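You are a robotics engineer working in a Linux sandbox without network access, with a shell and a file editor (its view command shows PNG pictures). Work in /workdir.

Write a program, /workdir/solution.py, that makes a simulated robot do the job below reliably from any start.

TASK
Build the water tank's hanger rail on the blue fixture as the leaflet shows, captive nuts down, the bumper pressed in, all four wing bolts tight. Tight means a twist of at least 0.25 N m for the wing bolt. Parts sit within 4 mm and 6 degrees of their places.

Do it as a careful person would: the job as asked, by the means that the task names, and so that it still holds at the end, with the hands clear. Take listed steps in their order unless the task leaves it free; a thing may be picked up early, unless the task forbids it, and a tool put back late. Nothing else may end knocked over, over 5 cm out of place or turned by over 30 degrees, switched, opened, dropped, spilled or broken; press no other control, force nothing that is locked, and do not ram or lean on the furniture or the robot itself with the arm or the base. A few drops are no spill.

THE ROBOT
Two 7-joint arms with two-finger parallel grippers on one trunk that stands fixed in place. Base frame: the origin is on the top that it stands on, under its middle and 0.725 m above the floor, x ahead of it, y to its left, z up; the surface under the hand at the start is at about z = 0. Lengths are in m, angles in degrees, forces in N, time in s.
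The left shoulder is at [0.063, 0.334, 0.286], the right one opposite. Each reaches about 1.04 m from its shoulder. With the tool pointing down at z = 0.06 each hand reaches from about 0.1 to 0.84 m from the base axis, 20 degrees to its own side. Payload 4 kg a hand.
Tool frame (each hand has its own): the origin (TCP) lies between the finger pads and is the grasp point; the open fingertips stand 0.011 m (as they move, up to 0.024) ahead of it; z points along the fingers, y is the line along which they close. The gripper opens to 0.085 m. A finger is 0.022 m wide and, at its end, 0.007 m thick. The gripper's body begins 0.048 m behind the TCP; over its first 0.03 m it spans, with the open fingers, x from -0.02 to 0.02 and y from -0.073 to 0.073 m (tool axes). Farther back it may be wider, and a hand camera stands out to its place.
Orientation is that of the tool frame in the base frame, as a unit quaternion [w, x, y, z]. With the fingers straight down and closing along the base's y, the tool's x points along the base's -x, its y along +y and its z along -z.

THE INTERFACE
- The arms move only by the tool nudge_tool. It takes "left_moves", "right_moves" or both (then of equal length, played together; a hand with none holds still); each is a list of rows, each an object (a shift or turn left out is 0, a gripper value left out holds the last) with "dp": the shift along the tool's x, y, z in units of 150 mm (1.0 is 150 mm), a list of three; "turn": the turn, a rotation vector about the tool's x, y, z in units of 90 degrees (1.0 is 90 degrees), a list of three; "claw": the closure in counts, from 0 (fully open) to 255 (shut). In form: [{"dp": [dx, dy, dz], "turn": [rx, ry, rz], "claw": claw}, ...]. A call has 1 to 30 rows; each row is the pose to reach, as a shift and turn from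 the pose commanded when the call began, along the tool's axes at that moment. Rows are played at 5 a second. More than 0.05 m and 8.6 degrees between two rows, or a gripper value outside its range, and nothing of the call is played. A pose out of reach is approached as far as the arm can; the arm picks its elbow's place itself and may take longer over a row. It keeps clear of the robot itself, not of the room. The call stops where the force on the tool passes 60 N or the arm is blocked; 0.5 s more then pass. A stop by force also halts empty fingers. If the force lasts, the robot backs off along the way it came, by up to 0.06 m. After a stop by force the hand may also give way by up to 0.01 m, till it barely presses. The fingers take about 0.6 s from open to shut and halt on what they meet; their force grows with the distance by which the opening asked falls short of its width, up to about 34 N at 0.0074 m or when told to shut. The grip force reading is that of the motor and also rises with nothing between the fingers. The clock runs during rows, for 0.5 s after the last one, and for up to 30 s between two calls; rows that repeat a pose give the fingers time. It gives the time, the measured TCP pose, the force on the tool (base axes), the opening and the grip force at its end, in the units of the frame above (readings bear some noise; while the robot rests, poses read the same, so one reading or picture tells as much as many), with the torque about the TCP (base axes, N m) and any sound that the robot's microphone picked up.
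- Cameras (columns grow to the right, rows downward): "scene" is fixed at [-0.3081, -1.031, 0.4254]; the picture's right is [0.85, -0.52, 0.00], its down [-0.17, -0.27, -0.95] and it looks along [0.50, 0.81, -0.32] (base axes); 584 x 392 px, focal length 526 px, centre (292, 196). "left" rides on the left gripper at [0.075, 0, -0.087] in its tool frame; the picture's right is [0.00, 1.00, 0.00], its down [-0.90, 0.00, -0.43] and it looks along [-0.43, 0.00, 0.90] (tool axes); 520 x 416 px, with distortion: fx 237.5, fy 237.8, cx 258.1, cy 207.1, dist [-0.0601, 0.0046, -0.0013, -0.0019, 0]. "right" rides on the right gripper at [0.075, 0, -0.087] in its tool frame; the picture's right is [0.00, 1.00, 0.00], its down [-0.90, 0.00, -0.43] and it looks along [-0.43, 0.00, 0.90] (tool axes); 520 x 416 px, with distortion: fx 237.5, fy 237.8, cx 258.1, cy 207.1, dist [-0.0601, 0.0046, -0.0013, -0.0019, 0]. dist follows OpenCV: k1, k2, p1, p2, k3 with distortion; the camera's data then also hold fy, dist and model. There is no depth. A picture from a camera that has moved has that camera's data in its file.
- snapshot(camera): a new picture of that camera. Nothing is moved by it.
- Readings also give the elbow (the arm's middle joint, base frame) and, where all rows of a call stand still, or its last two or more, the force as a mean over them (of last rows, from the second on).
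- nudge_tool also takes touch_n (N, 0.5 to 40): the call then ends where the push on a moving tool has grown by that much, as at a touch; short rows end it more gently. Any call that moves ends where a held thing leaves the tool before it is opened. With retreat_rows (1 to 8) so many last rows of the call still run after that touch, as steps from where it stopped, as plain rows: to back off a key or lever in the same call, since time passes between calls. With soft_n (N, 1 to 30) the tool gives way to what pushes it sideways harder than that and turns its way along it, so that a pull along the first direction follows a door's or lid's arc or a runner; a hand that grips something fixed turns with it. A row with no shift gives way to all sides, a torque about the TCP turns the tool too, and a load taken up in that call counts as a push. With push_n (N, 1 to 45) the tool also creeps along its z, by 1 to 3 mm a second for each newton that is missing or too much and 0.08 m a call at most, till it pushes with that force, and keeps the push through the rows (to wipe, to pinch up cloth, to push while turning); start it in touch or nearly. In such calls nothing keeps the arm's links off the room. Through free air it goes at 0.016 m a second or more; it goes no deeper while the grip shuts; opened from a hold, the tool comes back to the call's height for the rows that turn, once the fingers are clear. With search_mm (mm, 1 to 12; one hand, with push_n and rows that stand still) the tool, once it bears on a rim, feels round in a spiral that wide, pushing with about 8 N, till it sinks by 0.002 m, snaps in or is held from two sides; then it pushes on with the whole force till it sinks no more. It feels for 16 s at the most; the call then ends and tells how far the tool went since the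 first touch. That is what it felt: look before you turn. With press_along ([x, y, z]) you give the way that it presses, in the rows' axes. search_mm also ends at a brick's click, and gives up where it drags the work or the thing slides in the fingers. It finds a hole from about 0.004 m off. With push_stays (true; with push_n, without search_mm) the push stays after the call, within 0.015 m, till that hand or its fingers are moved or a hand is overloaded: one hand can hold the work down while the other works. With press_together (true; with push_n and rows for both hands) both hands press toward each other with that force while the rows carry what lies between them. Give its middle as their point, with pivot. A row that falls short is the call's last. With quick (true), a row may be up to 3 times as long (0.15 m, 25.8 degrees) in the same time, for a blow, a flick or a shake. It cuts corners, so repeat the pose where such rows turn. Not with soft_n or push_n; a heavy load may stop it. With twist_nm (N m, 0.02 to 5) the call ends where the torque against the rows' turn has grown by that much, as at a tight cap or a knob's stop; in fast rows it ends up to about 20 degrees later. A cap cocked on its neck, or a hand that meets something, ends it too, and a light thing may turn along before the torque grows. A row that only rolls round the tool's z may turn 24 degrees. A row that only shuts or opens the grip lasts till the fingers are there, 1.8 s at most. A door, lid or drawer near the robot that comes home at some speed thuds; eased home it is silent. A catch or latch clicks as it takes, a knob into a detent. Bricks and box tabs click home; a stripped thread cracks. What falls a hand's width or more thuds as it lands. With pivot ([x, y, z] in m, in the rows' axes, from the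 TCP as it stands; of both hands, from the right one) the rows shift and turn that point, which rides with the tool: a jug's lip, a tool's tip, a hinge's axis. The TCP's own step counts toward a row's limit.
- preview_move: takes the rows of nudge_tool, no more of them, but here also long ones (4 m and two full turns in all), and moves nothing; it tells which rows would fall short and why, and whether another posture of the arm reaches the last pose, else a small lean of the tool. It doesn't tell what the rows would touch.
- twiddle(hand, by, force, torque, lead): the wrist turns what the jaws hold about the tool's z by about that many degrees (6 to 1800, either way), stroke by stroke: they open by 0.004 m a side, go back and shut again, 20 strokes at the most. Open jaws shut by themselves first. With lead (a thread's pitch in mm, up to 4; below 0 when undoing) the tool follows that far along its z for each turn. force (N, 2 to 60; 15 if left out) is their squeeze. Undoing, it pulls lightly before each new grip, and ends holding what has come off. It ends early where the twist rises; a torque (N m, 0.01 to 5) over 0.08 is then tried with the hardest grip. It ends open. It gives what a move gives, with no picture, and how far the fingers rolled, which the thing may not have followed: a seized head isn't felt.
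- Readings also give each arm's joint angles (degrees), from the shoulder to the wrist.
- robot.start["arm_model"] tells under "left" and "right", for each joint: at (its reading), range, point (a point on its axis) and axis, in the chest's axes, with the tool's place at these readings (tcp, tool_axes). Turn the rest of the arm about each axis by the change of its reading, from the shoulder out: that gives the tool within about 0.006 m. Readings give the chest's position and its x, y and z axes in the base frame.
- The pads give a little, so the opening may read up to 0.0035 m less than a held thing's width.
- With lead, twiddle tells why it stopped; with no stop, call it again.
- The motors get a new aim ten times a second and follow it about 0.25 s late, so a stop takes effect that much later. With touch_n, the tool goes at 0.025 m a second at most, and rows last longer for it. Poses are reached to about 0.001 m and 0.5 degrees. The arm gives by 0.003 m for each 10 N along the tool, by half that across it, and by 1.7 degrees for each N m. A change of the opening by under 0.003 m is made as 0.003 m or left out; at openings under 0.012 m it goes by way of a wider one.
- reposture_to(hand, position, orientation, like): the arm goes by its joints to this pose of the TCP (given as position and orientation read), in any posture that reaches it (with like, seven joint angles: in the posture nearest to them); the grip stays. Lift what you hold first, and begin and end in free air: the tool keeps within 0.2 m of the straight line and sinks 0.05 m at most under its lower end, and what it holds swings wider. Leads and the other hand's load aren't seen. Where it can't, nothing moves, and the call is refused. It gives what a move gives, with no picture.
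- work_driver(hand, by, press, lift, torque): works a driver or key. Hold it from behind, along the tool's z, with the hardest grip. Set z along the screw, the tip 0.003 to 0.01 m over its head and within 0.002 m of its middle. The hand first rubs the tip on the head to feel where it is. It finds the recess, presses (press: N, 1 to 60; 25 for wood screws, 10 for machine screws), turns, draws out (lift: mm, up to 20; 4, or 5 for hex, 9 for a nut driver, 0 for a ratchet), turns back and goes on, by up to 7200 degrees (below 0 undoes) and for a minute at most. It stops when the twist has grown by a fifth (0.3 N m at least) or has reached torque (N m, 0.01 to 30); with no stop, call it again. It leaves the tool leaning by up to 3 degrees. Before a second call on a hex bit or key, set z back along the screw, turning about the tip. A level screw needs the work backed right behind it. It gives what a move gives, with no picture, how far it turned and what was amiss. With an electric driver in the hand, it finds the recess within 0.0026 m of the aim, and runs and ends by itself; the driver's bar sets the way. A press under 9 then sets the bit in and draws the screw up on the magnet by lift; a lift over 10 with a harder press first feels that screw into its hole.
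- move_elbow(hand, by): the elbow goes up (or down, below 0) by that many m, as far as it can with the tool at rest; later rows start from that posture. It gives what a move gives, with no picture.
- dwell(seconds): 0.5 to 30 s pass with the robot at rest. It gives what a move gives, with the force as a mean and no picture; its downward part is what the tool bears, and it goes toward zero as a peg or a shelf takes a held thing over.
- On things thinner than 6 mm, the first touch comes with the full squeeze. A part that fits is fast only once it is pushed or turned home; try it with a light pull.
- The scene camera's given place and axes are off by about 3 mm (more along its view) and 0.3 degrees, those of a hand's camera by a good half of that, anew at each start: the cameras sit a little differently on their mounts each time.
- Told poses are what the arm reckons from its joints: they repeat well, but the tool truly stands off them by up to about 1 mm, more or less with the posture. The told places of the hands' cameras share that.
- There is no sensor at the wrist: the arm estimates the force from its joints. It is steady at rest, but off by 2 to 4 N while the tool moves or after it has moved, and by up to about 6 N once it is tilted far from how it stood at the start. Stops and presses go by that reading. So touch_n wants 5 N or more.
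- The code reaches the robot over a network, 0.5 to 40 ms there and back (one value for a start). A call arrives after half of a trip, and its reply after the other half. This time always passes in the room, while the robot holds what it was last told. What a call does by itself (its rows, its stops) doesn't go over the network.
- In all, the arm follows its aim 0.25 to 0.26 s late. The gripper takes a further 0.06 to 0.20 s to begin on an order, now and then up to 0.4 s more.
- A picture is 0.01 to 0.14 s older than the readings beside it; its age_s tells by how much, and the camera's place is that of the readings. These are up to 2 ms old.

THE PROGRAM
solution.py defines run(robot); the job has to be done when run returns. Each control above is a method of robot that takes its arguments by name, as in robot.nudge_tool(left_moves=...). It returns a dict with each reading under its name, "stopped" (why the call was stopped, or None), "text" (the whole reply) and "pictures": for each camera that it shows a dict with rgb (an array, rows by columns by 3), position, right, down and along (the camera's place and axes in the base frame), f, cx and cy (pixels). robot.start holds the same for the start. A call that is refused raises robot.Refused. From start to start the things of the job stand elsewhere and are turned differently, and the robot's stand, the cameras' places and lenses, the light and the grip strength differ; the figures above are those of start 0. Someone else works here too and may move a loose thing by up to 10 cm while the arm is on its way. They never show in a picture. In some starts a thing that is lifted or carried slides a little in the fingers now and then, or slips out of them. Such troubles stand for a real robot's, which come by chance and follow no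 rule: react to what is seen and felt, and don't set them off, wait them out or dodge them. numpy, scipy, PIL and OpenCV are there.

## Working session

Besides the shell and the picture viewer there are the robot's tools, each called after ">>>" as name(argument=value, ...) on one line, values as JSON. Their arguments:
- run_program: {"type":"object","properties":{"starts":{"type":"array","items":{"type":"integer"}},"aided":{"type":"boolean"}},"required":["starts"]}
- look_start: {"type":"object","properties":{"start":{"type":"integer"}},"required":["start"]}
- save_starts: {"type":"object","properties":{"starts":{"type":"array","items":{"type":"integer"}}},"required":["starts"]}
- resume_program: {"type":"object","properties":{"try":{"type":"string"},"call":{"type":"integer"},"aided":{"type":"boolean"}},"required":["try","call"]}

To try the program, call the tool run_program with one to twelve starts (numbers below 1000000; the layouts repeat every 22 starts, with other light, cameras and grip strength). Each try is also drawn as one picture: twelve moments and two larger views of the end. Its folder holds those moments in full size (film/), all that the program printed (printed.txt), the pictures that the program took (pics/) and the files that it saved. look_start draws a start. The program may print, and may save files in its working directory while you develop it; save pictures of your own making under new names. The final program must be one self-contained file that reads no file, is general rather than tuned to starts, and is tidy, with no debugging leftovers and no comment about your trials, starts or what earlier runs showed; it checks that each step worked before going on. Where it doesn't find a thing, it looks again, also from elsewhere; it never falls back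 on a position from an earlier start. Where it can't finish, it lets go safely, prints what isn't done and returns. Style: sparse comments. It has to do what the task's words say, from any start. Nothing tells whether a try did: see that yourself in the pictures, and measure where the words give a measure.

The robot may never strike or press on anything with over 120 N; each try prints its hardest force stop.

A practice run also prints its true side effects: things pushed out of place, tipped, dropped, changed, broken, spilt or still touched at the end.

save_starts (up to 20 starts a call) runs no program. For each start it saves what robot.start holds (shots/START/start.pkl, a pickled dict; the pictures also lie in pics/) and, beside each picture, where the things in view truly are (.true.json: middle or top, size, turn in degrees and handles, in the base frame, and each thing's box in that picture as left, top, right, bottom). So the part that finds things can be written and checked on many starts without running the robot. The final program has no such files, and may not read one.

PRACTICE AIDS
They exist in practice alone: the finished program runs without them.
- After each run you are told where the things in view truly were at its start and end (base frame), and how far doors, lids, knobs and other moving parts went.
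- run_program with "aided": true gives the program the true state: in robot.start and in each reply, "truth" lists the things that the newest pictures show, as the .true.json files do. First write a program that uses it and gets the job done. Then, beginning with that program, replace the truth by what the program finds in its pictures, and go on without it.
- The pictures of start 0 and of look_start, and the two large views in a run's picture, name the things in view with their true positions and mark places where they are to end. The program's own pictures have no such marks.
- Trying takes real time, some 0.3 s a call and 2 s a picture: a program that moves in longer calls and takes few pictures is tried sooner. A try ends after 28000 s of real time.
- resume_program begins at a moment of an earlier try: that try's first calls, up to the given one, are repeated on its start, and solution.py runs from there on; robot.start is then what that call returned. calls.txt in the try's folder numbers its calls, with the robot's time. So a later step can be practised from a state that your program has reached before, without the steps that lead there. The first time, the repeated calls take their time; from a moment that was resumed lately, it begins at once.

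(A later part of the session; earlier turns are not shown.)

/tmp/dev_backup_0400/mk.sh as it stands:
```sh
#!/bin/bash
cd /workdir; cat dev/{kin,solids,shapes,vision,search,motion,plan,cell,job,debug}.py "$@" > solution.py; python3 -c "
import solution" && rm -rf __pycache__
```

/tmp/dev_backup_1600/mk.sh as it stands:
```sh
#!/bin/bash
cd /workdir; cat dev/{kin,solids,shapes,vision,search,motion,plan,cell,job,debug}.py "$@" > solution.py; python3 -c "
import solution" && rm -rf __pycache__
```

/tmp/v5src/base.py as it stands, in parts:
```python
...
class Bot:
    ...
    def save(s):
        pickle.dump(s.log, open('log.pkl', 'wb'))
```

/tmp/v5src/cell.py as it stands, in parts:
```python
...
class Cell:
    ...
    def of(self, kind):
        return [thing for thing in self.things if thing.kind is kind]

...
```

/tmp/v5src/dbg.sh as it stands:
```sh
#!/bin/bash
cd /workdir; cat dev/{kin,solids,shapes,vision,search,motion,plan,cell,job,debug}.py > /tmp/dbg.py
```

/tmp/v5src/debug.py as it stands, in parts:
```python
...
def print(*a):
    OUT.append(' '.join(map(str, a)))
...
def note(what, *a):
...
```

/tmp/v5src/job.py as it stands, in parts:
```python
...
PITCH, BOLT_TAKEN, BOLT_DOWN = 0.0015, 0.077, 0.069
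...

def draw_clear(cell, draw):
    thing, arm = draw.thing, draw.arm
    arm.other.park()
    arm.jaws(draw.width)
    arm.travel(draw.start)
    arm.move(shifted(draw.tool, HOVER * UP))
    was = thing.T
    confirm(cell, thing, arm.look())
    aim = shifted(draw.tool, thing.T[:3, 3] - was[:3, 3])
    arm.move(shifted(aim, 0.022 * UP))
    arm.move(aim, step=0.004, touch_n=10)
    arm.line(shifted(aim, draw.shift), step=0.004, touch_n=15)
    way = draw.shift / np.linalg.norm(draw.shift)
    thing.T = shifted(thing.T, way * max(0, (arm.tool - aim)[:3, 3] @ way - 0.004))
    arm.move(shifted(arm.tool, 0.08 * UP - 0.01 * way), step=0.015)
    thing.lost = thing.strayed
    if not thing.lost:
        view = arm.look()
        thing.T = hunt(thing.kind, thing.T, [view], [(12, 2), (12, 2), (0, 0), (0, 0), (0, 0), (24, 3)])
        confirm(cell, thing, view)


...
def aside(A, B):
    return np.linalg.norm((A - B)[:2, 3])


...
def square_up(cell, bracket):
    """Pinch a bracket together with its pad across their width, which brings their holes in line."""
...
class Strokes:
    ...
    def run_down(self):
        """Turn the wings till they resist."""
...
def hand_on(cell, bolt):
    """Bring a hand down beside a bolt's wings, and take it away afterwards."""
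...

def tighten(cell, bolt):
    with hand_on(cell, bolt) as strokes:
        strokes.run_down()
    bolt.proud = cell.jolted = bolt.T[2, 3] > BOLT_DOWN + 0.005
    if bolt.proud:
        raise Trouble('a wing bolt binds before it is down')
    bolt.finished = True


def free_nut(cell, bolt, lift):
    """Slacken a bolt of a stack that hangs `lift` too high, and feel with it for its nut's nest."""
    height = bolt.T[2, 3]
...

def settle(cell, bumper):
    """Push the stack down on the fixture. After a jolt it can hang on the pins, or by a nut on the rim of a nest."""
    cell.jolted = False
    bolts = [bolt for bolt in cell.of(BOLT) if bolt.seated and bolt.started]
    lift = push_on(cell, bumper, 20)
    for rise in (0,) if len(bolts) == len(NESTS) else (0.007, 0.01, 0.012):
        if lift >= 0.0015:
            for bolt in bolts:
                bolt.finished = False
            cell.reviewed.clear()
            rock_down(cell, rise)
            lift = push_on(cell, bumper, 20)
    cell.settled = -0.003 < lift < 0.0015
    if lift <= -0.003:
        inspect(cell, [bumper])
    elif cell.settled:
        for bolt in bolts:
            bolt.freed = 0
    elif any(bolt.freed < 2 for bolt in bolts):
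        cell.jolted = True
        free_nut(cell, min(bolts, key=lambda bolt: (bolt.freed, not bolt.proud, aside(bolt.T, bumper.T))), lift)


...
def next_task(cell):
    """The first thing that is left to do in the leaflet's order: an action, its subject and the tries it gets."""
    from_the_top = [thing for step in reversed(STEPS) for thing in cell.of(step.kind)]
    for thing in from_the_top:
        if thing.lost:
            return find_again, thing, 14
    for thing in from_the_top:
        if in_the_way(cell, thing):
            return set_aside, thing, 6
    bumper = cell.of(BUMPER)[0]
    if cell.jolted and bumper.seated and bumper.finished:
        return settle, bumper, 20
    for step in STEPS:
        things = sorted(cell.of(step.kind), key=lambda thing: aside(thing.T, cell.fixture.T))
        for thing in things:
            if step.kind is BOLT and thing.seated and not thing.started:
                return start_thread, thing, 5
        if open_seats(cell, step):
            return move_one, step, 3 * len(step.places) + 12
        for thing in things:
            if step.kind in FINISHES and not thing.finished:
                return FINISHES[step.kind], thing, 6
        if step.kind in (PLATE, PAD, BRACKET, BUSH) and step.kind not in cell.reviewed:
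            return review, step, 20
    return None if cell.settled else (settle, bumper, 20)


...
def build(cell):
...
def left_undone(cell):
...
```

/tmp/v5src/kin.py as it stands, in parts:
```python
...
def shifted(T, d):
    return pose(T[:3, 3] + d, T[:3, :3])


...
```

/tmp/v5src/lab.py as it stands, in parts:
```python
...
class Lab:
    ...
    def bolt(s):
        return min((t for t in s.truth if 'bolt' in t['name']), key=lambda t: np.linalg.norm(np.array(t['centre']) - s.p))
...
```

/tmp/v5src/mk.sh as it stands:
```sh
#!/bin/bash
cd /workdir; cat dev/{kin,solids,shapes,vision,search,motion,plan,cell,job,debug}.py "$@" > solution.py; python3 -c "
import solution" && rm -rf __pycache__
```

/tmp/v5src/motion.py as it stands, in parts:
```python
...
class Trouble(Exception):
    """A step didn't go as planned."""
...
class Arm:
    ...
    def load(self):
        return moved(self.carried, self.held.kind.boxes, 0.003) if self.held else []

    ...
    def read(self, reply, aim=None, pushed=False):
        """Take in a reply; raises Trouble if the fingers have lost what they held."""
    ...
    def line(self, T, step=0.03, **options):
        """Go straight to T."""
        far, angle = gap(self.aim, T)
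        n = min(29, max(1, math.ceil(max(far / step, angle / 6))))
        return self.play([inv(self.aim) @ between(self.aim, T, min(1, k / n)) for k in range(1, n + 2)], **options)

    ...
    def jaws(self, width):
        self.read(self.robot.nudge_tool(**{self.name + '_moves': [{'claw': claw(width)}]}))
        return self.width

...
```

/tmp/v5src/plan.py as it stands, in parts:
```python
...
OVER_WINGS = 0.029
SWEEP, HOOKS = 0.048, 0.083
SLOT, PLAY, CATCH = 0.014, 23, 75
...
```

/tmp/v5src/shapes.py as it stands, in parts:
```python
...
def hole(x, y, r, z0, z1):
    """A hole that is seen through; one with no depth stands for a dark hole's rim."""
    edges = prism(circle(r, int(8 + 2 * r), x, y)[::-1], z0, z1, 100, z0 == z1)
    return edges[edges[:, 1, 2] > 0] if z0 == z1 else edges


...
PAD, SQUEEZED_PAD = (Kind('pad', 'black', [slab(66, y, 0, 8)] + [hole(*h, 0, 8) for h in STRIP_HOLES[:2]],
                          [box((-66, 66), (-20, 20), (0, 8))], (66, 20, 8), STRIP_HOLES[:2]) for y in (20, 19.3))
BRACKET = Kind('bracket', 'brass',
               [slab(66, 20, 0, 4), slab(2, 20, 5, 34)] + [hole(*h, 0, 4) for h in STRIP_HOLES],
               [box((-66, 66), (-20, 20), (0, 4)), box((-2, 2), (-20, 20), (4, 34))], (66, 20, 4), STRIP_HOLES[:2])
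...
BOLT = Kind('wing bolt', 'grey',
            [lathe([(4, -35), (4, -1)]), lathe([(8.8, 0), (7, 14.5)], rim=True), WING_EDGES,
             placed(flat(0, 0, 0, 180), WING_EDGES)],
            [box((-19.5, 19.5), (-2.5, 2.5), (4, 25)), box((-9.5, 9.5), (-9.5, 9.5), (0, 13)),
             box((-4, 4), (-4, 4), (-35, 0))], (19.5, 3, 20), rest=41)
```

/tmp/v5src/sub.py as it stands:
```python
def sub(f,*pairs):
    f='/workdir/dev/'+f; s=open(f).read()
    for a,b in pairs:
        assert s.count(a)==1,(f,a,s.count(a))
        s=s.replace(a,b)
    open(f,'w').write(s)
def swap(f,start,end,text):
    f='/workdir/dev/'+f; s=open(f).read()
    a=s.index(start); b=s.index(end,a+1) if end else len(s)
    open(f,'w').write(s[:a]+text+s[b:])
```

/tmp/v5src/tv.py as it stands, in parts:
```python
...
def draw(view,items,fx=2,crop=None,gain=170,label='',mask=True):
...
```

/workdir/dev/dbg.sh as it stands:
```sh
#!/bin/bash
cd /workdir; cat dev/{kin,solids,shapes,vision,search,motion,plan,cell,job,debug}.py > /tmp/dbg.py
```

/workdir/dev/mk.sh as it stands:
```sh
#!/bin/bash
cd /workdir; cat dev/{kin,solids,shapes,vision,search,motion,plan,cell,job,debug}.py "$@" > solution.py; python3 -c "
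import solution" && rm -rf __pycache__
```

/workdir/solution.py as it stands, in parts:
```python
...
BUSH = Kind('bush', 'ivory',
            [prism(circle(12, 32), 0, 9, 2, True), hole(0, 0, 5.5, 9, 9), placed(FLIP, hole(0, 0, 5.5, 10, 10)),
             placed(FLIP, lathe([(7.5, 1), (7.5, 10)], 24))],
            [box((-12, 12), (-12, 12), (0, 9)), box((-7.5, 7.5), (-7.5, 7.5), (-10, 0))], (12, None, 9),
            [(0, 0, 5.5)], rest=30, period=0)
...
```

View /tmp/a.png

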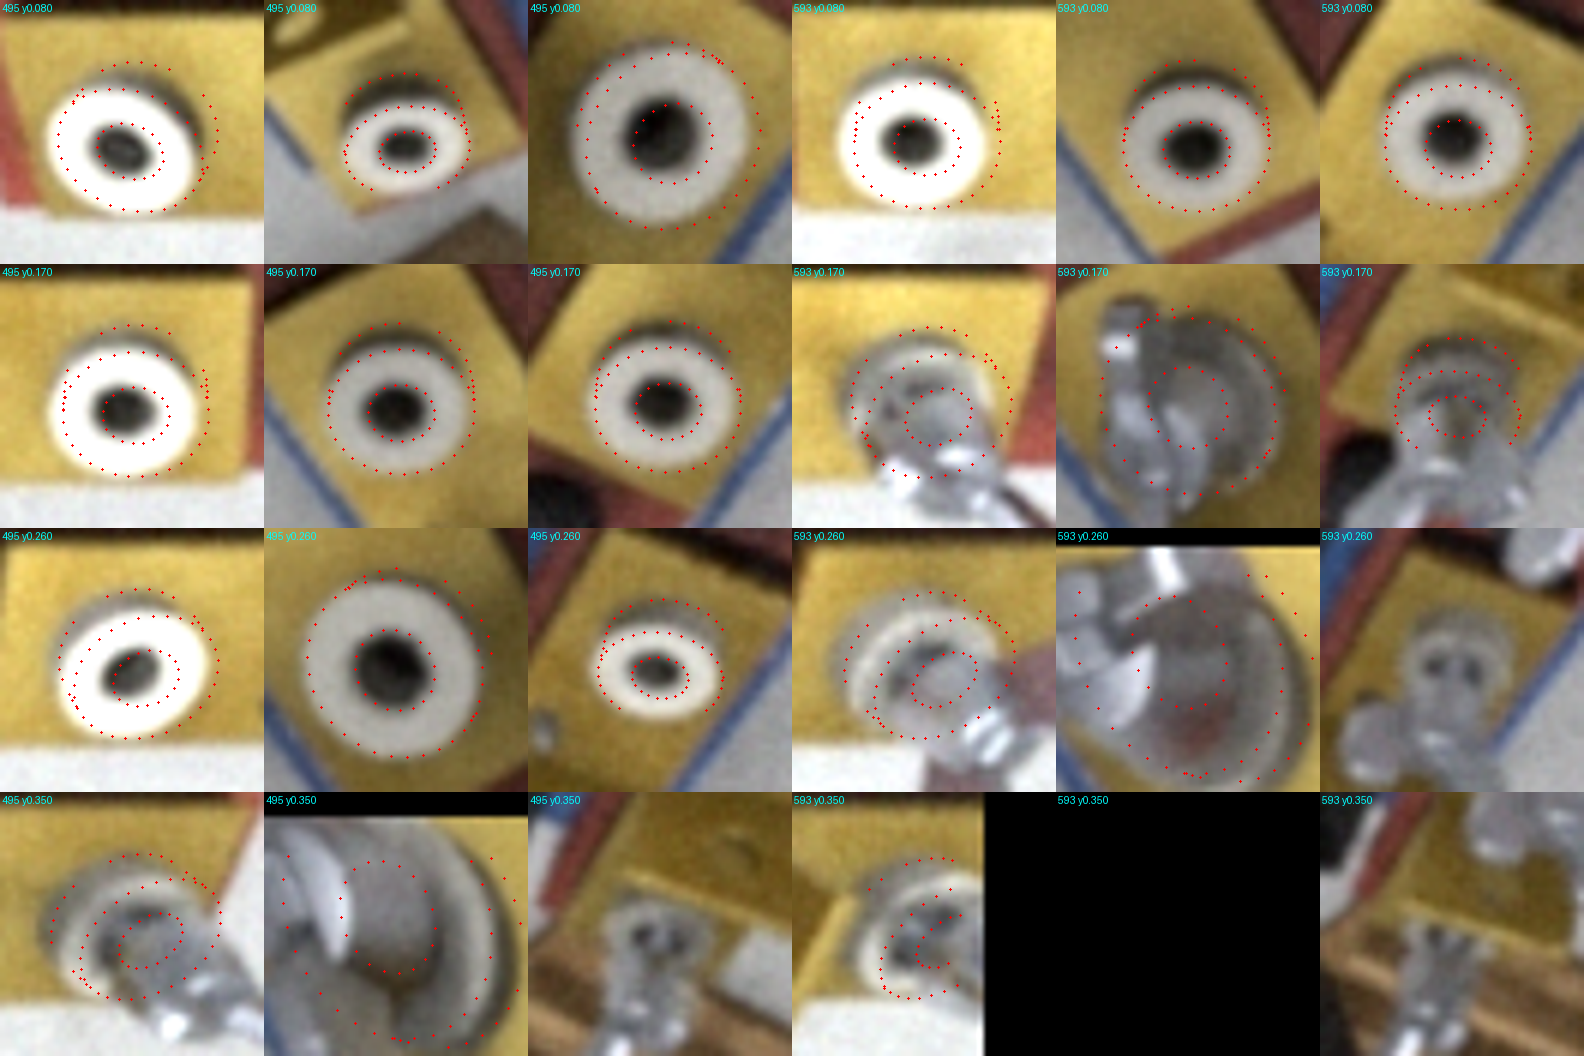

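```bash
cd /workdir && python3 - <<'E'
exec(open('/workdir/dev/sub.py').read())
sub('plan.py',("SWEEP, HOOKS = 0.048, 0.083","SWEEP, HOOKS, HOOKED = 0.048, 0.083, 0.07"))
sub('job.py',
("""def draw_clear(cell, draw):
    thing, arm = draw.thing, draw.arm
""","""def draw_clear(cell, draw):
    \"\"\"Slide a part over the table; fingers that are hooked into its holes also pinch it there.\"\"\"
    thing, arm = draw.thing, draw.arm
"""),
("""    arm.line(shifted(aim, draw.shift), step=0.004, touch_n=15)
""","""    if draw.width == HOOKS:
        arm.jaws(HOOKED)
    arm.line(shifted(aim, draw.shift), step=0.004, touch_n=15)
    arm.jaws(draw.width)
"""),
("""def tighten(cell, bolt):
    with hand_on(cell, bolt) as strokes:
        strokes.run_down()
    bolt.proud = cell.jolted = bolt.T[2, 3] > BOLT_DOWN + 0.005
    if bolt.proud:
        raise Trouble('a wing bolt binds before it is down')
    bolt.finished = True
""","""def tighten(cell, bolt):
    stack_down = cell.settled
    with hand_on(cell, bolt) as strokes:
        strokes.run_down()
    cell.jolted = bolt.T[2, 3] > BOLT_DOWN + 0.005
    if cell.jolted and stack_down:
        free_bush(cell, bolt)
    bolt.proud, bolt.finished = cell.jolted, not cell.jolted
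    if bolt.proud:
        raise Trouble('a wing bolt binds before it is down')
"""),
("""def settle(cell, bumper):
""","""def free_bush(cell, bolt):
    \"\"\"Slacken a bracket's bolts and square it up, so that a bush that stands on the pad drops into its hole.\"\"\"
    bracket = min(cell.of(BRACKET), key=lambda bracket: aside(bracket.T, bolt.T))
    pair = sorted(cell.of(BOLT), key=lambda other: aside(other.T, bracket.T))[:2]
    for other in sorted(pair, key=lambda other: other is bolt):
        other.finished = False
        free_nut(cell, other, 0)
    square_up(cell, bracket)


def settle(cell, bumper):
"""),
("key=lambda thing: aside(thing.T, cell.fixture.T))","key=lambda thing: (not thing.proud, aside(thing.T, cell.fixture.T)))"),
)
E
cat > dev/x3.py <<'E'
RESUME=('072_start225',303)
def resumed(cell):
    t0=time.time()
    for pad in cell.of(PAD): pad.misses=[]
    global next_task
    _next=next_task
    def next_task(cell):
        return None if time.time()-t0>400 or all(p.seated for p in cell.of(PAD)) else _next(cell)
    try: build(cell)
    except (Stuck, Trouble) as why: print('Stopped:', why)
    print(left_undone(cell))
E
python3 - <<'E'
import pickle
P=pickle.load(open('/workdir/runs/072_start225/points.pkl','rb')); print(sorted(P)[-8:])
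for c in sorted(P)[-8:]:
    print(c,[(d['lost'],d['seated'],d['strayed'],(d['T'][:3,3]*1000).round().tolist()) for k,d,s in P[c]['things'] if k==10])
E
grep -h "twist" runs/072_start2{24,26,28,30,32,33,34,35}/out.txt | grep '^\*' | awk '{gsub(/\|.*/,"",$(NF-1)); if ($5>0.45) print $(NF-1)}' | sort -n | tr '\n' ' '
```

```text
[199, 221, 234, 255, 257, 278, 280, 301]
199 [(False, False, False, [440.0, 151.0, 0.0]), (True, False, False, [220.0, -86.0, 138.0])]
221 [(False, False, False, [440.0, 151.0, 0.0]), (False, False, True, [257.0, -53.0, 17.0])]
234 [(False, False, False, [409.0, 151.0, 0.0]), (False, False, True, [257.0, -53.0, 17.0])]
255 [(False, True, False, [210.0, -95.0, 49.0]), (False, False, True, [257.0, -53.0, 17.0])]
257 [(False, True, False, [210.0, -95.0, 49.0]), (True, False, True, [257.0, -53.0, 17.0])]
278 [(False, True, False, [210.0, -95.0, 49.0]), (False, False, True, [257.0, -53.0, 18.0])]
280 [(False, True, False, [210.0, -95.0, 49.0]), (True, False, True, [257.0, -53.0, 18.0])]
301 [(False, True, False, [210.0, -95.0, 49.0]), (False, False, True, [257.0, -53.0, 17.0])]
68.8 68.8 68.8 68.8 68.9 68.9 68.9 68.9 68.9 68.9 68.9 68.9 68.9 68.9 68.9 68.9 68.9 68.9 68.9 68.9 68.9 68.9 68.9 68.9 68.9 68.9 68.9 68.9 68.9 68.9 68.9 68.9 68.9 68.9 68.9 68.9 69.0 69.0 
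```

```bash
cd /workdir && sed -i "s/'072_start225',303/'072_start225',255/" dev/x3.py && dev/mk.sh dev/x3.py && tail -12 solution.py && sh dev/dbg.sh && cat dev/mock.py
```

```text
        pickle.dump(LOG, open('log.pkl', 'wb')); pickle.dump(POINTS, open('points.pkl', 'wb')); pickle.dump(TRUTHS, open('truths.pkl', 'wb')); pickle.dump(REAL, open('real.pkl', 'wb'))
RESUME=('072_start225',255)
def resumed(cell):
    t0=time.time()
    for pad in cell.of(PAD): pad.misses=[]
    global next_task
    _next=next_task
    def next_task(cell):
        return None if time.time()-t0>400 or all(p.seated for p in cell.of(PAD)) else _next(cell)
    try: build(cell)
    except (Stuck, Trouble) as why: print('Stopped:', why)
    print(left_undone(cell))
exec(open('/workdir/dev/off.py').read())
import sys
cell = at('071_start221', 1064)
L = pickle.load(open('/workdir/runs/071_start221/log.pkl', 'rb'))
class Mock:
    class Refused(Exception): pass
    n = 0
    def set(s, name, T, q=None):
        arm = next(a for a in cell.arms if a.name == name)
        r = dict(cell.reply); x, y, z, w = Rotation.from_matrix(T[:3, :3]).as_quat()
        r[name + '_position'] = T[:3, 3]; r[name + '_orientation'] = [w, x, y, z]
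        r[name + '_joint angles'] = q if q is not None else arm.chain.solve(T[None], arm.joints[None], 30)[0][0]
        r['stopped'] = None; r['heard'] = None
        return r
    def nudge_tool(s, **k):
        name = 'left' if 'left_moves' in k else 'right'; arm = next(a for a in cell.arms if a.name == name)
        rows = k[name + '_moves']; assert 1 <= len(rows) <= 30
        prev = np.eye(4)
        for row in rows:
            D = twist(np.r_[np.array(row.get('dp', [0, 0, 0])) * .15, np.array(row.get('turn', [0, 0, 0])) * np.pi / 2])
            far, ang = gap(prev, D); assert far < .05 and ang < (8.6 if 'dp' in row else 24), (far, ang); prev = D
        import json; json.dumps(k)
        T = arm.tool @ D
        if 'push_n' in k and arm.width < 0.002: T[2, 3] = 0.0886 + LIFT.pop(0)
        r = s.set(name, T)
        for row in rows:
            if 'claw' in row: r[name + '_grip_width'] = max(0.0852 * (1 - row['claw'] / 255), HOLD[0] if T[2, 3] < 0.125 and row['claw'] == 255 and arm.width > 0.01 and arm.width < .06 else 0.05 if T[2,3] < .07 else 0)
        if 'twist_nm' in k: r['stopped'] = 'torque'
        r[name + '_torque'] = [0, 0, 0.6]
        s.n += 1
        return r
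    def reposture_to(s, hand, position, orientation, like):
        w, x, y, z = orientation
        return s.set(hand, pose(position, Rotation.from_quat([x, y, z, w]).as_matrix()), np.array(like))
    def dwell(s, seconds): return cell.reply
    def snapshot(s, camera): return {'pictures': {camera: L[149]['picture']}}
HOLD = [0.0044]; LIFT = [0.007, 0.006, 0.005, 0.005, 0.004, 0.0, 0, 0, 0]
m = Mock(); m.start = cell.robot.start; cell.robot = m
for a in cell.arms: a.robot = m
fit = lambda kind, T, *a, **k: (T, 0.8)
hunt = lambda kind, T, *a, **k: T
try: build(cell)
finally: _print('\n'.join(o for o in OUT if 'wiggle' not in o)); _print(left_undone(cell), m.n, [(b.T[2,3], b.freed) for b in cell.of(BOLT)])
```

>>> resume_program(try="072_start225", call=255)

```text
start 225: the program ran to its end; ended at 761 s after 54 calls; force stops 0; side effects: none; picture: runs/075_start225/film.png
truly, at the start (base frame, m): welded anchor plate middle [0.14, 0.171, 0.021], turned -85.0 degrees; welded anchor plate middle [0.147, 0.081, 0.021], turned -85.0 degrees; welded anchor plate middle [0.219, 0.177, 0.021], turned -85.0 degrees; welded anchor plate middle [0.226, 0.087, 0.021], turned -85.0 degrees; channel rail middle [0.314, -0.168, 0.009], turned -85.0 degrees; rubber pad middle [0.328, 0.1, 0.004], turned -92.0 degrees; strap bracket middle [0.338, -0.482, 0.017], turned -92.0 degrees; rubber pad middle [0.44, 0.152, 0.004], turned -88.0 degrees; strap bracket middle [0.417, -0.499, 0.017], turned -109.0 degrees; flanged bush middle [0.139, -0.437, 0.03], turned -78.0 degrees; flanged bush middle [0.15, -0.49, 0.03], turned -78.0 degrees; flanged bush middle [0.161, -0.543, 0.03], turned -78.0 degrees; flanged bush middle [0.172, -0.596, 0.03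], turned -78.0 degrees; wing bolt middle [0.2, -0.425, 0.036], turned -78.0 degrees; wing bolt middle [0.211, -0.478, 0.036], turned -78.0 degrees; wing bolt middle [0.222, -0.531, 0.036], turned -78.0 degrees
truly, at the end (base frame, m): welded anchor plate middle [0.21, -0.23, 0.037], turned -90.0 degrees; welded anchor plate middle [0.21, -0.321, 0.037], turned -90.0 degrees; channel rail middle [0.21, -0.185, 0.04], turned -90.0 degrees; rubber pad middle [0.21, -0.276, 0.053], turned -90.0 degrees; strap bracket middle [0.338, -0.482, 0.017], turned -92.0 degrees; rubber pad middle [0.21, -0.095, 0.053], turned -90.0 degrees; strap bracket middle [0.417, -0.499, 0.017], turned -109.0 degrees; flanged bush middle [0.139, -0.437, 0.03], turned -78.0 degrees; flanged bush middle [0.15, -0.49, 0.03], turned -78.0 degrees; flanged bush middle [0.161, -0.543, 0.03], turned -78.0 degrees; flanged bush middle [0.172, -0.596, 0.03], turned -78.0 degrees; wing bolt middle [0.2, -0.425, 0.036], turned -78.0 degrees; wing bolt middle [0.211, -0.478, 0.036], turned -78.0 degrees; wing bolt middle [0.222, -0.531, 0.036], turned -78.0 degrees; wing bolt middle [0.233, -0.583, 0.036], turned -78.0 degrees; rubber bumper middle [0.21, -0.185, 0.054], turned 36.0 degrees
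['2 x bracket not in place', '4 x bush not in place', '4 x wing bolt not in place', '4 x wing bolt not tight', '1 x rail not down on the fixture']
```

```bash
cd /workdir && grep -v "^  c" runs/075_start225/out.txt | cut -c1-170 | head -40; grep "^  c2[56]" runs/075_start225/out.txt | cut -c1-170 | head -14; echo; grep -n "" runs/072_start229/out.txt | grep -v ":  c" | awk -F'[c ]' '{print}' | sed -n '/checkpoint 30/,$p' | cut -c1-190 | head -60
```

```text
* checkpoint 255
* [c257 p-1] draw pad (256.9 -53.2 17.1|94.7 t157.1) left (263.2 -53.1 27.8|4.4 t172.5) [0.055 0.005 0.   ]
* [c261 p0] refit pad (256.4 -53.1 17.5|94.5 t157.3) d(-0.5 0.1 0.4|0.1 -0.1 -0.2) met 0.95 n0 
* checkpoint 267
* [c280 p3] light 3.114413 1.6836029
* [c280 p3] light 1.6405524 1.5122591
* [c280 p3] light 1.6137929 1.4877958
* [c280 p3] light 5.2556095 5.4255404
* [c280 p3] light 4.582667 5.33908
* [c280 p3] light 3.134633 3.3170907
* [c280 p3] light 5.4057226 5.0717835
* [c280 p3] light 4.3481054 4.5868645
* [c280 p3] light 2.7524357 2.5598364
* [c280 p3] light 3.1127274 1.6824712
* [c280 p3] suspect pad (308.1 -48.3 0.0|94.5 t0.0) met 0.99 views 3 
* [c290 p6] light 2.3924365 1.3152544
* [c290 p6] found pad (308.0 -48.3 0.0|94.5 t0.0) met 1.00 views 3 
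* checkpoint 290
* [c290 p6] plan pad left lean 12 grip 40 from (308.0 -48.3 0.0|94.5 t0.0) to (209.8 -274.8 49.0|89.9 t0.0) cost 1.5
* [c296 p7] refit pad (308.1 -47.7 0.0|94.4 t0.0) d(0.1 0.5 0.0|0.0 0.0 -0.1) met 0.95 n0 
* [c304 p8] refit pad (209.8 -274.9 93.9|90.2 t0.3) d(0.3 -0.0 -0.1|0.1 0.0 0.0) met 0.98 n0 
* [c304 p8] refit pad (209.8 -274.9 93.9|90.2 t0.3) d(0.3 0.0 -0.1|0.1 0.0 -0.0) met 0.98 n0 
* [c306 p8] short 0.0018
* [c309 p9] refit pad (210.3 -274.9 49.2|89.6 t0.2) d(0.5 -0.1 0.2|-0.1 0.1 -0.3) met 1.00 n0 
['2 x bracket not in place', '4 x bush not in place', '4 x wing bolt not in place', '4 x wing bolt not tight', '1 x rail not down on the fixture']
  c256 t614 nudge l  p[210.3, -94.8, 139.4] f[-0.0, 0.0, -1.0] m[0.11, 0.01, -0.18] w49.7 g0  
  c257 t618 repos l  p[355.3, 278.1, 305.9] f[1.0, -1.0, -1.0] m[0.3, 0.02, -0.02] w49.7 g0  
  c258 t622 nudge l  p[355.3, 278.0, 305.8] f[1.0, -1.0, -1.0] m[0.31, 0.01, -0.02] w82.8 g0  
  c259 t626 repos l  p[262.9, -52.7, 147.8] f[1.0, 1.0, 0.0] m[0.05, 0.1, -0.03] w82.8 g0  
  c260 t628 nudge l  p[263.1, -53.6, 72.6] f[-1.0, 0.0, -0.0] m[-0.06, -0.03, 0.1] w82.8 g0  
  c262 t629 nudge l  p[262.5, -52.9, 49.6] f[0.0, 1.0, -0.0] m[-0.01, -0.01, 0.06] w82.4 g0  
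  c263 t631 nudge l {'touch_n': 10} p[262.3, -53.0, 27.7] f[0.0, 1.0, 1.0] m[-0.09, 0.17, 0.08] w82.8 g0  
  c264 t632 nudge l  p[262.6, -53.9, 29.4] f[0.0, -0.0, 4.0] m[0.11, 0.05, 0.04] w72.7 g13  
  c265 t635 nudge l {'touch_n': 15} p[317.1, -48.6, 29.1] f[-4.0, 1.0, 3.0] m[-0.33, -0.28, -0.11] w72.7 g13  
  c266 t636 nudge l  p[317.0, -48.7, 27.8] f[-1.0, 1.0, 0.0] m[-0.06, -0.18, 0.0] w83.2 g0  
  c267 t638 nudge l  p[307.0, -49.5, 107.9] f[0.0, 0.0, -1.0] m[0.15, 0.11, -0.16] w83.2 g0  
  c268 t639 nudge l  p[306.9, -49.1, 131.7] f[0.0, -1.0, -1.0] m[0.1, -0.11, 0.06] w83.2 g0  
  c269 t642 repos l  p[355.4, 278.4, 305.6] f[1.0, -1.0, 0.0] m[0.38, 0.15, 0.09] w83.2 g0  

334:* checkpoint 307
335:* [c307 p59] square right 0 0.0250
339:* [c311 p60] refit bracket (211.4 304.3 57.0|90.0 t0.0) d(1.4 0.0 0.0|0.0 0.0 -0.1) met 0.88 n0 
345:* checkpoint 316
346:* [c316 p60] square right 0 0.0250
351:* [c321 p61] refit bracket (210.0 124.1 57.0|91.6 t0.0) d(-0.4 -0.2 0.0|0.0 0.0 1.5) met 0.61 n0 
357:* [c326 p61] TROUBLE the fingers missed a pad
358:Trying again: the fingers missed a pad
359:* checkpoint 326
360:* [c326 p61] square right 0 0.0250
365:* [c331 p62] refit bracket (210.1 125.2 57.0|91.7 t0.0) d(-0.3 0.9 0.0|0.0 0.0 1.6) met 0.61 n0 
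371:* [c336 p62] TROUBLE the fingers missed a pad
372:Trying again: the fingers missed a pad
373:* checkpoint 336
374:* [c336 p62] square right 0 0.0250
379:* [c341 p63] refit bracket (210.3 124.0 57.0|91.8 t0.0) d(-0.1 -0.3 0.0|0.0 0.0 1.7) met 0.60 n0 
385:* [c346 p63] TROUBLE the fingers missed a pad
386:Trying again: the fingers missed a pad
387:* checkpoint 346
388:* [c346 p63] square right 0 0.0250
393:* [c351 p64] refit bracket (210.4 124.0 57.0|91.8 t0.0) d(-0.0 -0.3 0.0|0.0 0.0 1.6) met 0.62 n0 
399:* [c356 p64] TROUBLE the fingers missed a pad
400:Trying again: the fingers missed a pad
401:* checkpoint 356
402:* [c356 p64] square right 0 0.0250
407:* [c361 p65] refit bracket (210.3 125.1 57.0|91.7 t0.0) d(-0.1 0.8 0.0|0.0 0.0 1.5) met 0.62 n0 
413:* [c366 p65] TROUBLE the fingers missed a pad
414:Trying again: the fingers missed a pad
415:* checkpoint 366
416:* [c366 p65] square right 0 0.0250
421:* [c371 p66] refit bracket (210.5 124.0 57.0|91.9 t0.0) d(0.1 -0.3 0.0|0.0 0.0 1.8) met 0.61 n0 
427:* [c376 p66] TROUBLE the fingers missed a pad
428:Trying again: the fingers missed a pad
429:* [c376 p66] EXC Traceback (most recent call last):
430:  File "solution.py", line 2317, in run
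431:    build(cell)
432:    ~~~~~^^^^^^
433:  File "solution.py", line 2289, in build
434:    raise Stuck(f'too many tries with a {subject.kind.name}')
435:<run_path>.Stuck: too many tries with a bracket
436:
437:Stopped: too many tries with a bracket
444:Not done: 4 x bush not in place; 4 x wing bolt not in place; 4 x wing bolt not tight; 1 x rail not down on the fixture
```

```bash
cd /workdir && cat > dev/x3.py <<'E'
RESUME=('072_start229',326)
def resumed(cell):
    t0=time.time()
    for b in cell.of(BRACKET): b.finished=True
    global next_task
    _next=next_task
    def next_task(cell):
        task=_next(cell)
        note('TASK', task[0].__name__, task[1].kind.name, time.time()-t0)
        return None if time.time()-t0>660 or task[0] is move_one and task[1].kind is BUSH else task
    try: build(cell)
    except (Stuck, Trouble) as why: print('Stopped:', why)
    print(left_undone(cell))
E
dev/mk.sh dev/x3.py; tail -3 solution.py
```

```text
    try: build(cell)
    except (Stuck, Trouble) as why: print('Stopped:', why)
    print(left_undone(cell))
```

>>> resume_program(try="072_start229", call=326)

```text
start 229: the program ran to its end; ended at 785 s after 26 calls; force stops 0; side effects: none; picture: runs/076_start229/film.png
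truly, at the start (base frame, m): welded anchor plate middle [0.074, 0.611, 0.021], turned -123.0 degrees; welded anchor plate middle [0.025, 0.536, 0.021], turned -123.0 degrees; welded anchor plate middle [0.092, 0.492, 0.021], turned -123.0 degrees; channel rail middle [0.305, 0.191, 0.009], turned -88.0 degrees; rubber pad middle [0.295, 0.571, 0.004], turned -70.0 degrees; strap bracket middle [0.309, -0.099, 0.017], turned -70.0 degrees; rubber pad middle [0.416, 0.517, 0.004], turned -111.0 degrees; strap bracket middle [0.416, -0.109, 0.017], turned -79.0 degrees; flanged bush middle [0.121, -0.061, 0.03], turned -80.0 degrees; flanged bush middle [0.131, -0.114, 0.03], turned -80.0 degrees; flanged bush middle [0.141, -0.167, 0.03], turned -80.0 degrees; flanged bush middle [0.15, -0.22, 0.03], turned -80.0 degrees; wing bolt middle [0.182, -0.05, 0.036], turned -80.0 degrees; wing bolt middle [0.192, -0.103, 0.036], turned -80.0 degrees; wing bolt middle [0.202, -0.156, 0.036], turned -80.0 degrees; wing bolt middle [0.211, -0.209, 0.036], turned -80.0 degrees
truly, at the end (base frame, m): welded anchor plate middle [0.21, 0.35, 0.037], turned -90.0 degrees; welded anchor plate middle [0.209, 0.17, 0.037], turned 90.0 degrees; welded anchor plate middle [0.21, 0.261, 0.037], turned 89.0 degrees; channel rail middle [0.209, 0.214, 0.045], turned -90.0 degrees; rubber pad middle [0.21, 0.125, 0.06], turned -88.0 degrees; strap bracket middle [0.09, 0.123, 0.016], turned -84.0 degrees; rubber pad middle [0.21, 0.305, 0.055], turned -90.0 degrees; strap bracket middle [0.209, 0.306, 0.076], turned -91.0 degrees; flanged bush middle [0.121, -0.061, 0.03], turned -80.0 degrees; flanged bush middle [0.131, -0.114, 0.03], turned -80.0 degrees; flanged bush middle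 [0.141, -0.167, 0.03], turned -80.0 degrees; flanged bush middle [0.15, -0.22, 0.03], turned -80.0 degrees; wing bolt middle [0.182, -0.05, 0.036], turned -80.0 degrees; wing bolt middle [0.192, -0.103, 0.036], turned -80.0 degrees; wing bolt middle [0.202, -0.156, 0.036], turned -80.0 degrees; wing bolt middle [0.211, -0.209, 0.036], turned -80.0 degrees
['4 x bush not in place', '4 x wing bolt not in place', '4 x wing bolt not tight', '1 x rail not down on the fixture']
```

```bash
cd /workdir && grep -v "^  c" runs/076_start229/out.txt | cut -c1-170 | head -30; sed -n 1,155p dev/search.py; python3 - <<'E'
from PIL import Image
import glob
fs=sorted(glob.glob('/workdir/runs/076_start229/pics/*.png'))[-6:]
o=Image.new('RGB',(1560,832))
for k,f in enumerate(fs): o.paste(Image.open(f).convert('RGB'),(520*(k%3),416*(k//3)))
o.save('/tmp/a.png')
E
```

```text
* [c326 p-1] TASK review bracket 0.0020
* checkpoint 326
* [c340 p2] refit bracket (209.1 304.4 60.2|89.5 t2.3) d(-1.0 0.1 3.2|-2.0 1.2 -0.6) met 0.84 n0 
* [c352 p5] refit bracket (209.8 304.5 59.3|89.5 t1.6) d(-0.2 0.2 2.3|-1.6 0.1 -0.6) met 0.92 n0 
* [c352 p5] refit bracket (209.6 124.0 59.7|91.7 t1.7) d(-0.8 -0.3 2.7|-1.7 -0.4 1.6) met 0.75 n0 
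* [c352 p5] TASK move_one bush 37.0633
['4 x bush not in place', '4 x wing bolt not in place', '4 x wing bolt not tight', '1 x rail not down on the fixture']


# ---------------------------------------------------------------- search for a part that may lie any way

def unexplained(view, kind, things):
    """For each pixel, how much it stands out in the colour of a kind where no known thing accounts for that."""
    looks, covered = kind.colour(view.rgb) * view.clear, 0
    for thing in things:
        own = 1 if thing.kind.colour is kind.colour or thing.kind is LEAFLET else thing.kind.colour(view.rgb)
        looks = looks * (1 - view.shade(moved(np.eye(4), thing.boxes, 0.001)) * own)
        covered = np.maximum(covered, view.shade(moved(np.eye(4), thing.boxes[:1], -0.002)))
        if thing.kind is FIXTURE:
            looks = looks * (1 - 0.7 * view.shade(thing.boxes[1:2]))
    grey = np.clip(view.rgb.mean(2) * 160, 0, 255).astype(np.uint8)
    dark = ramp(grey / (cv2.medianBlur(grey, 71) + 1.0), 0.85, 0.65)
    stands_out = np.max([dark, covered, np.linalg.norm(view.field, axis=2)], 0)
    return cv2.erode(looks.astype(np.float32), np.ones((3, 3))) * stands_out


def suspects(kind, views, things, point, count):
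    """The places near a point where the pictures agree that something unexplained lies."""
    xy = np.arange(-0.2, 0.2, 0.004)
    grid = np.stack(np.meshgrid(point[0] + xy, point[1] + xy, np.arange(0.008, 0.09, 0.008)), -1).reshape(-1, 3)
    total, seen = np.zeros(len(grid)), np.zeros(len(grid))
    for view in views:
        size = 0.5 * np.median(kind.half) * view.focal[0] / np.linalg.norm(view.camera[:3, 3] - point)
        strange = cv2.GaussianBlur(unexplained(view, kind, things), (0, 0), size)
        uv = view.project(grid)[:, None]
        clear = view.pick(view.clear, uv)[:, 0]
        total += clear * np.log(0.03 + view.pick(strange, uv)[:, 0])
        seen += clear
    score = np.where(seen > 1.5, np.exp(total / np.maximum(seen, 1)), 0)
    score *= np.exp(-np.linalg.norm(grid[:, :2] - point[:2], axis=1) / 0.4)
    out = []
    while len(out) < count and score.max() > 0.04:
        out.append(grid[score.argmax()])
        score[np.linalg.norm((grid - out[-1]) * (1, 1, 0.6), axis=1) < 0.012 + 0.6 * kind.half.max()] = 0
    return out


@functools.lru_cache(None)
def attitudes(kind):
    """Turns that cover the ways in which a part can lie."""
    step = min(20, math.degrees(0.011 / kind.half.max()))
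    steep = math.degrees(math.asin(min(1, 0.04 / kind.half.max())))
    lengthwise = kind.period and kind.half.argmax() == 0
    rolls = range(0, 360 if lengthwise else kind.period or 1, 30)
    return [turn('z', yaw) @ turn('y', pitch) @ turn('x', roll) @ turn('y', 0 if lengthwise else 90)
            for pitch in np.linspace(-steep, steep, 2 * round(steep / step) + 1)
            for yaw in np.linspace(0, 180 if lengthwise else 360, endpoint=False,
                                   num=1 + int((180 if lengthwise else 360) * math.cos(math.radians(pitch)) / step))
            for roll in rolls]


def responses(view, play):
    """For eight directions, how near each pixel is to an edge that runs so, over what is usual around it."""
    out = []
    for angle in np.arange(8) * np.pi / 4:
        along = np.maximum(view.field @ np.array([np.cos(angle), np.sin(angle)], np.float32), 0) ** 1.5 * view.clear
        near = cv2.GaussianBlur(cv2.dilate(along, np.ones((2 * play + 1,) * 2)), (0, 0), play)
        out.append(np.pad(near - 0.6 * cv2.GaussianBlur(near, (0, 0), 12), 50))
    return out


def ways_to_lie(kind, views, middle, taken, count):
    """The poses near a place, in any attitude, whose outlines agree best with the pictures."""
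    span = max(0.018, 0.4 * kind.half.max())
    offsets = np.array(list(itertools.product(*[np.linspace(-span, span, 15)] * 2, np.arange(-0.018, 0.02, 0.003))))
    for other in taken:
        offsets = offsets[np.linalg.norm(middle + offsets - other, axis=1) > 0.014]
    if not len(offsets):
        return []
    sights = []
    for view in views:
        shift = np.round(view.project(middle + offsets) - view.project(middle)).astype(int)
        n = min(40, np.abs(shift).max())
        maps = responses(view, 2 if kind.period else 1)
        sights.append((view.among([]), inv(view.camera), maps, n, np.clip(shift, -n, n) + n))
    found = []
    for R in attitudes(kind):
        T = pose(middle - R @ kind.middle, R)
        score = np.where(kind.lowest(T) + offsets[:, 2] > -0.005, 0.0, -9.0)
        for view, back, maps, n, at in sights:
            _, uv, out = view.outline(kind, back @ T)
            keep = slice(None, None, len(uv) // 50 + 1)
            ways = np.round(np.arctan2(out[keep, 1], out[keep, 0]) * 8 / np.pi).astype(int) % 8
            total = np.zeros((2 * n + 1,) * 2, np.float32)
            for (u, v), k in zip(np.round(uv[keep]).astype(int) + 50, ways):
                total += maps[k][v - n:v + n + 1, u - n:u + n + 1]
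            score += total[at[:, 1], at[:, 0]] / (len(ways) + 8)
        found.append((score.max(), shifted(T, offsets[score.argmax()])))
    return [T for _, T in sorted(found, key=lambda f: -f[0])[:count]]


def over_stack(fixture, point):
    x, y, z = apply(inv(fixture.T), point)
    return abs(x) < 0.18 and abs(y) < 0.035 and 0.047 < z < 0.1


def borne(kind, T, things):
    """Whether the table or a known thing lies right under a part; on the stack, it may rest on one that has moved."""
    if kind.lowest(T) < 0.004:
        return kind.lowest(T) > -0.005
    fixture = next(thing for thing in things if thing.kind is FIXTURE)
    if kind in (PAD, BRACKET, BUSH) and over_stack(fixture, apply(T, kind.middle)):
        return True
    points = apply(T, kind.edges[:, 0])
    boxes = stack([b for thing in things for b in thing.boxes])
    above, below = (ball_gaps(points + dz * UP, np.zeros(len(points)), *boxes).min(1) < 0 for dz in (0.003, -0.004))
    return (below & ~above).sum() > 1


def evidence(kind, T, views):
    """How well the pictures bear out a part at T, by its edges and by its colour; two of them have to."""
    shares, weights = [], []
    for view in views:
        C = inv(view.camera) @ T
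        places, uv, out, trust = view.match(kind, C, 1.5)
        if len(trust) > 7:
            miss = ((view.pixels(apply(C, places)) - uv) * out).sum(1) - 0.2
            colour = kind.colour(view.pick(view.rgb, (uv - 1.5 * out)[:, None])).mean()
            shares.append((np.minimum(1, 2 * trust) * (np.abs(miss) < 1)).mean() * ramp(colour, 0.2, 0.7))
            bare = view.among([])
            bare.clear = np.ones_like(view.clear)
            weights.append(min(1, 1.6 * len(trust) / (len(bare.outline(kind, C)[0]) + 15)))
    return float(np.dot(shares, weights) / max(sum(weights), 1.6))


def allowance(kind, T, things):
    """A factor for outlines that are faint, or that the fixture's lettering or an upright rail meet as well."""
    if kind is BUMPER and T[2, 2] < 0 or kind is BUSH and T[2, 2] < -0.96 and kind.lowest(T) < 0.004:
        return 1.17
    fixture = next(thing for thing in things if thing.kind is FIXTURE)
    if kind is BOLT and (np.abs(apply(inv(fixture.T) @ T, kind.middle)) < (0.11, 0.05, 0.028)).all():
        return 0.78
    return 0.9 if kind is RAIL and T[2, 2] < 0 else 1


def fit_free(kind, T, views, reaches=(6, 4, 3, 2, 1.5, 1.5)):
    """Fit all six ways in which a part may be off."""
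    sway = min(12, math.degrees(0.005 / kind.half.max()))
    return fit(kind, T, views, (4, 4, 4, 12, sway, sway * bool(kind.period)), reaches, T @ pose(kind.middle))[0]


def right_way_up(T, views):
    """A pad's faces differ only in where its small holes let the light through."""
    def light(T):
        holes = apply(T, np.array([(x, y, 4) for x, y, _ in STRIP_HOLES[2:]]) / 1000)
        return sum(view.pick(view.rgb.mean(2), view.project(holes)[:, None]).sum() for view in views)

    upper, lower = sorted([T, T @ pose((0, 0, 0.008)) @ FLIP], key=tilt_of)
    note('light', light(upper), light(lower))
    return lower if light(lower) > 1.2 * light(upper) else upper
```

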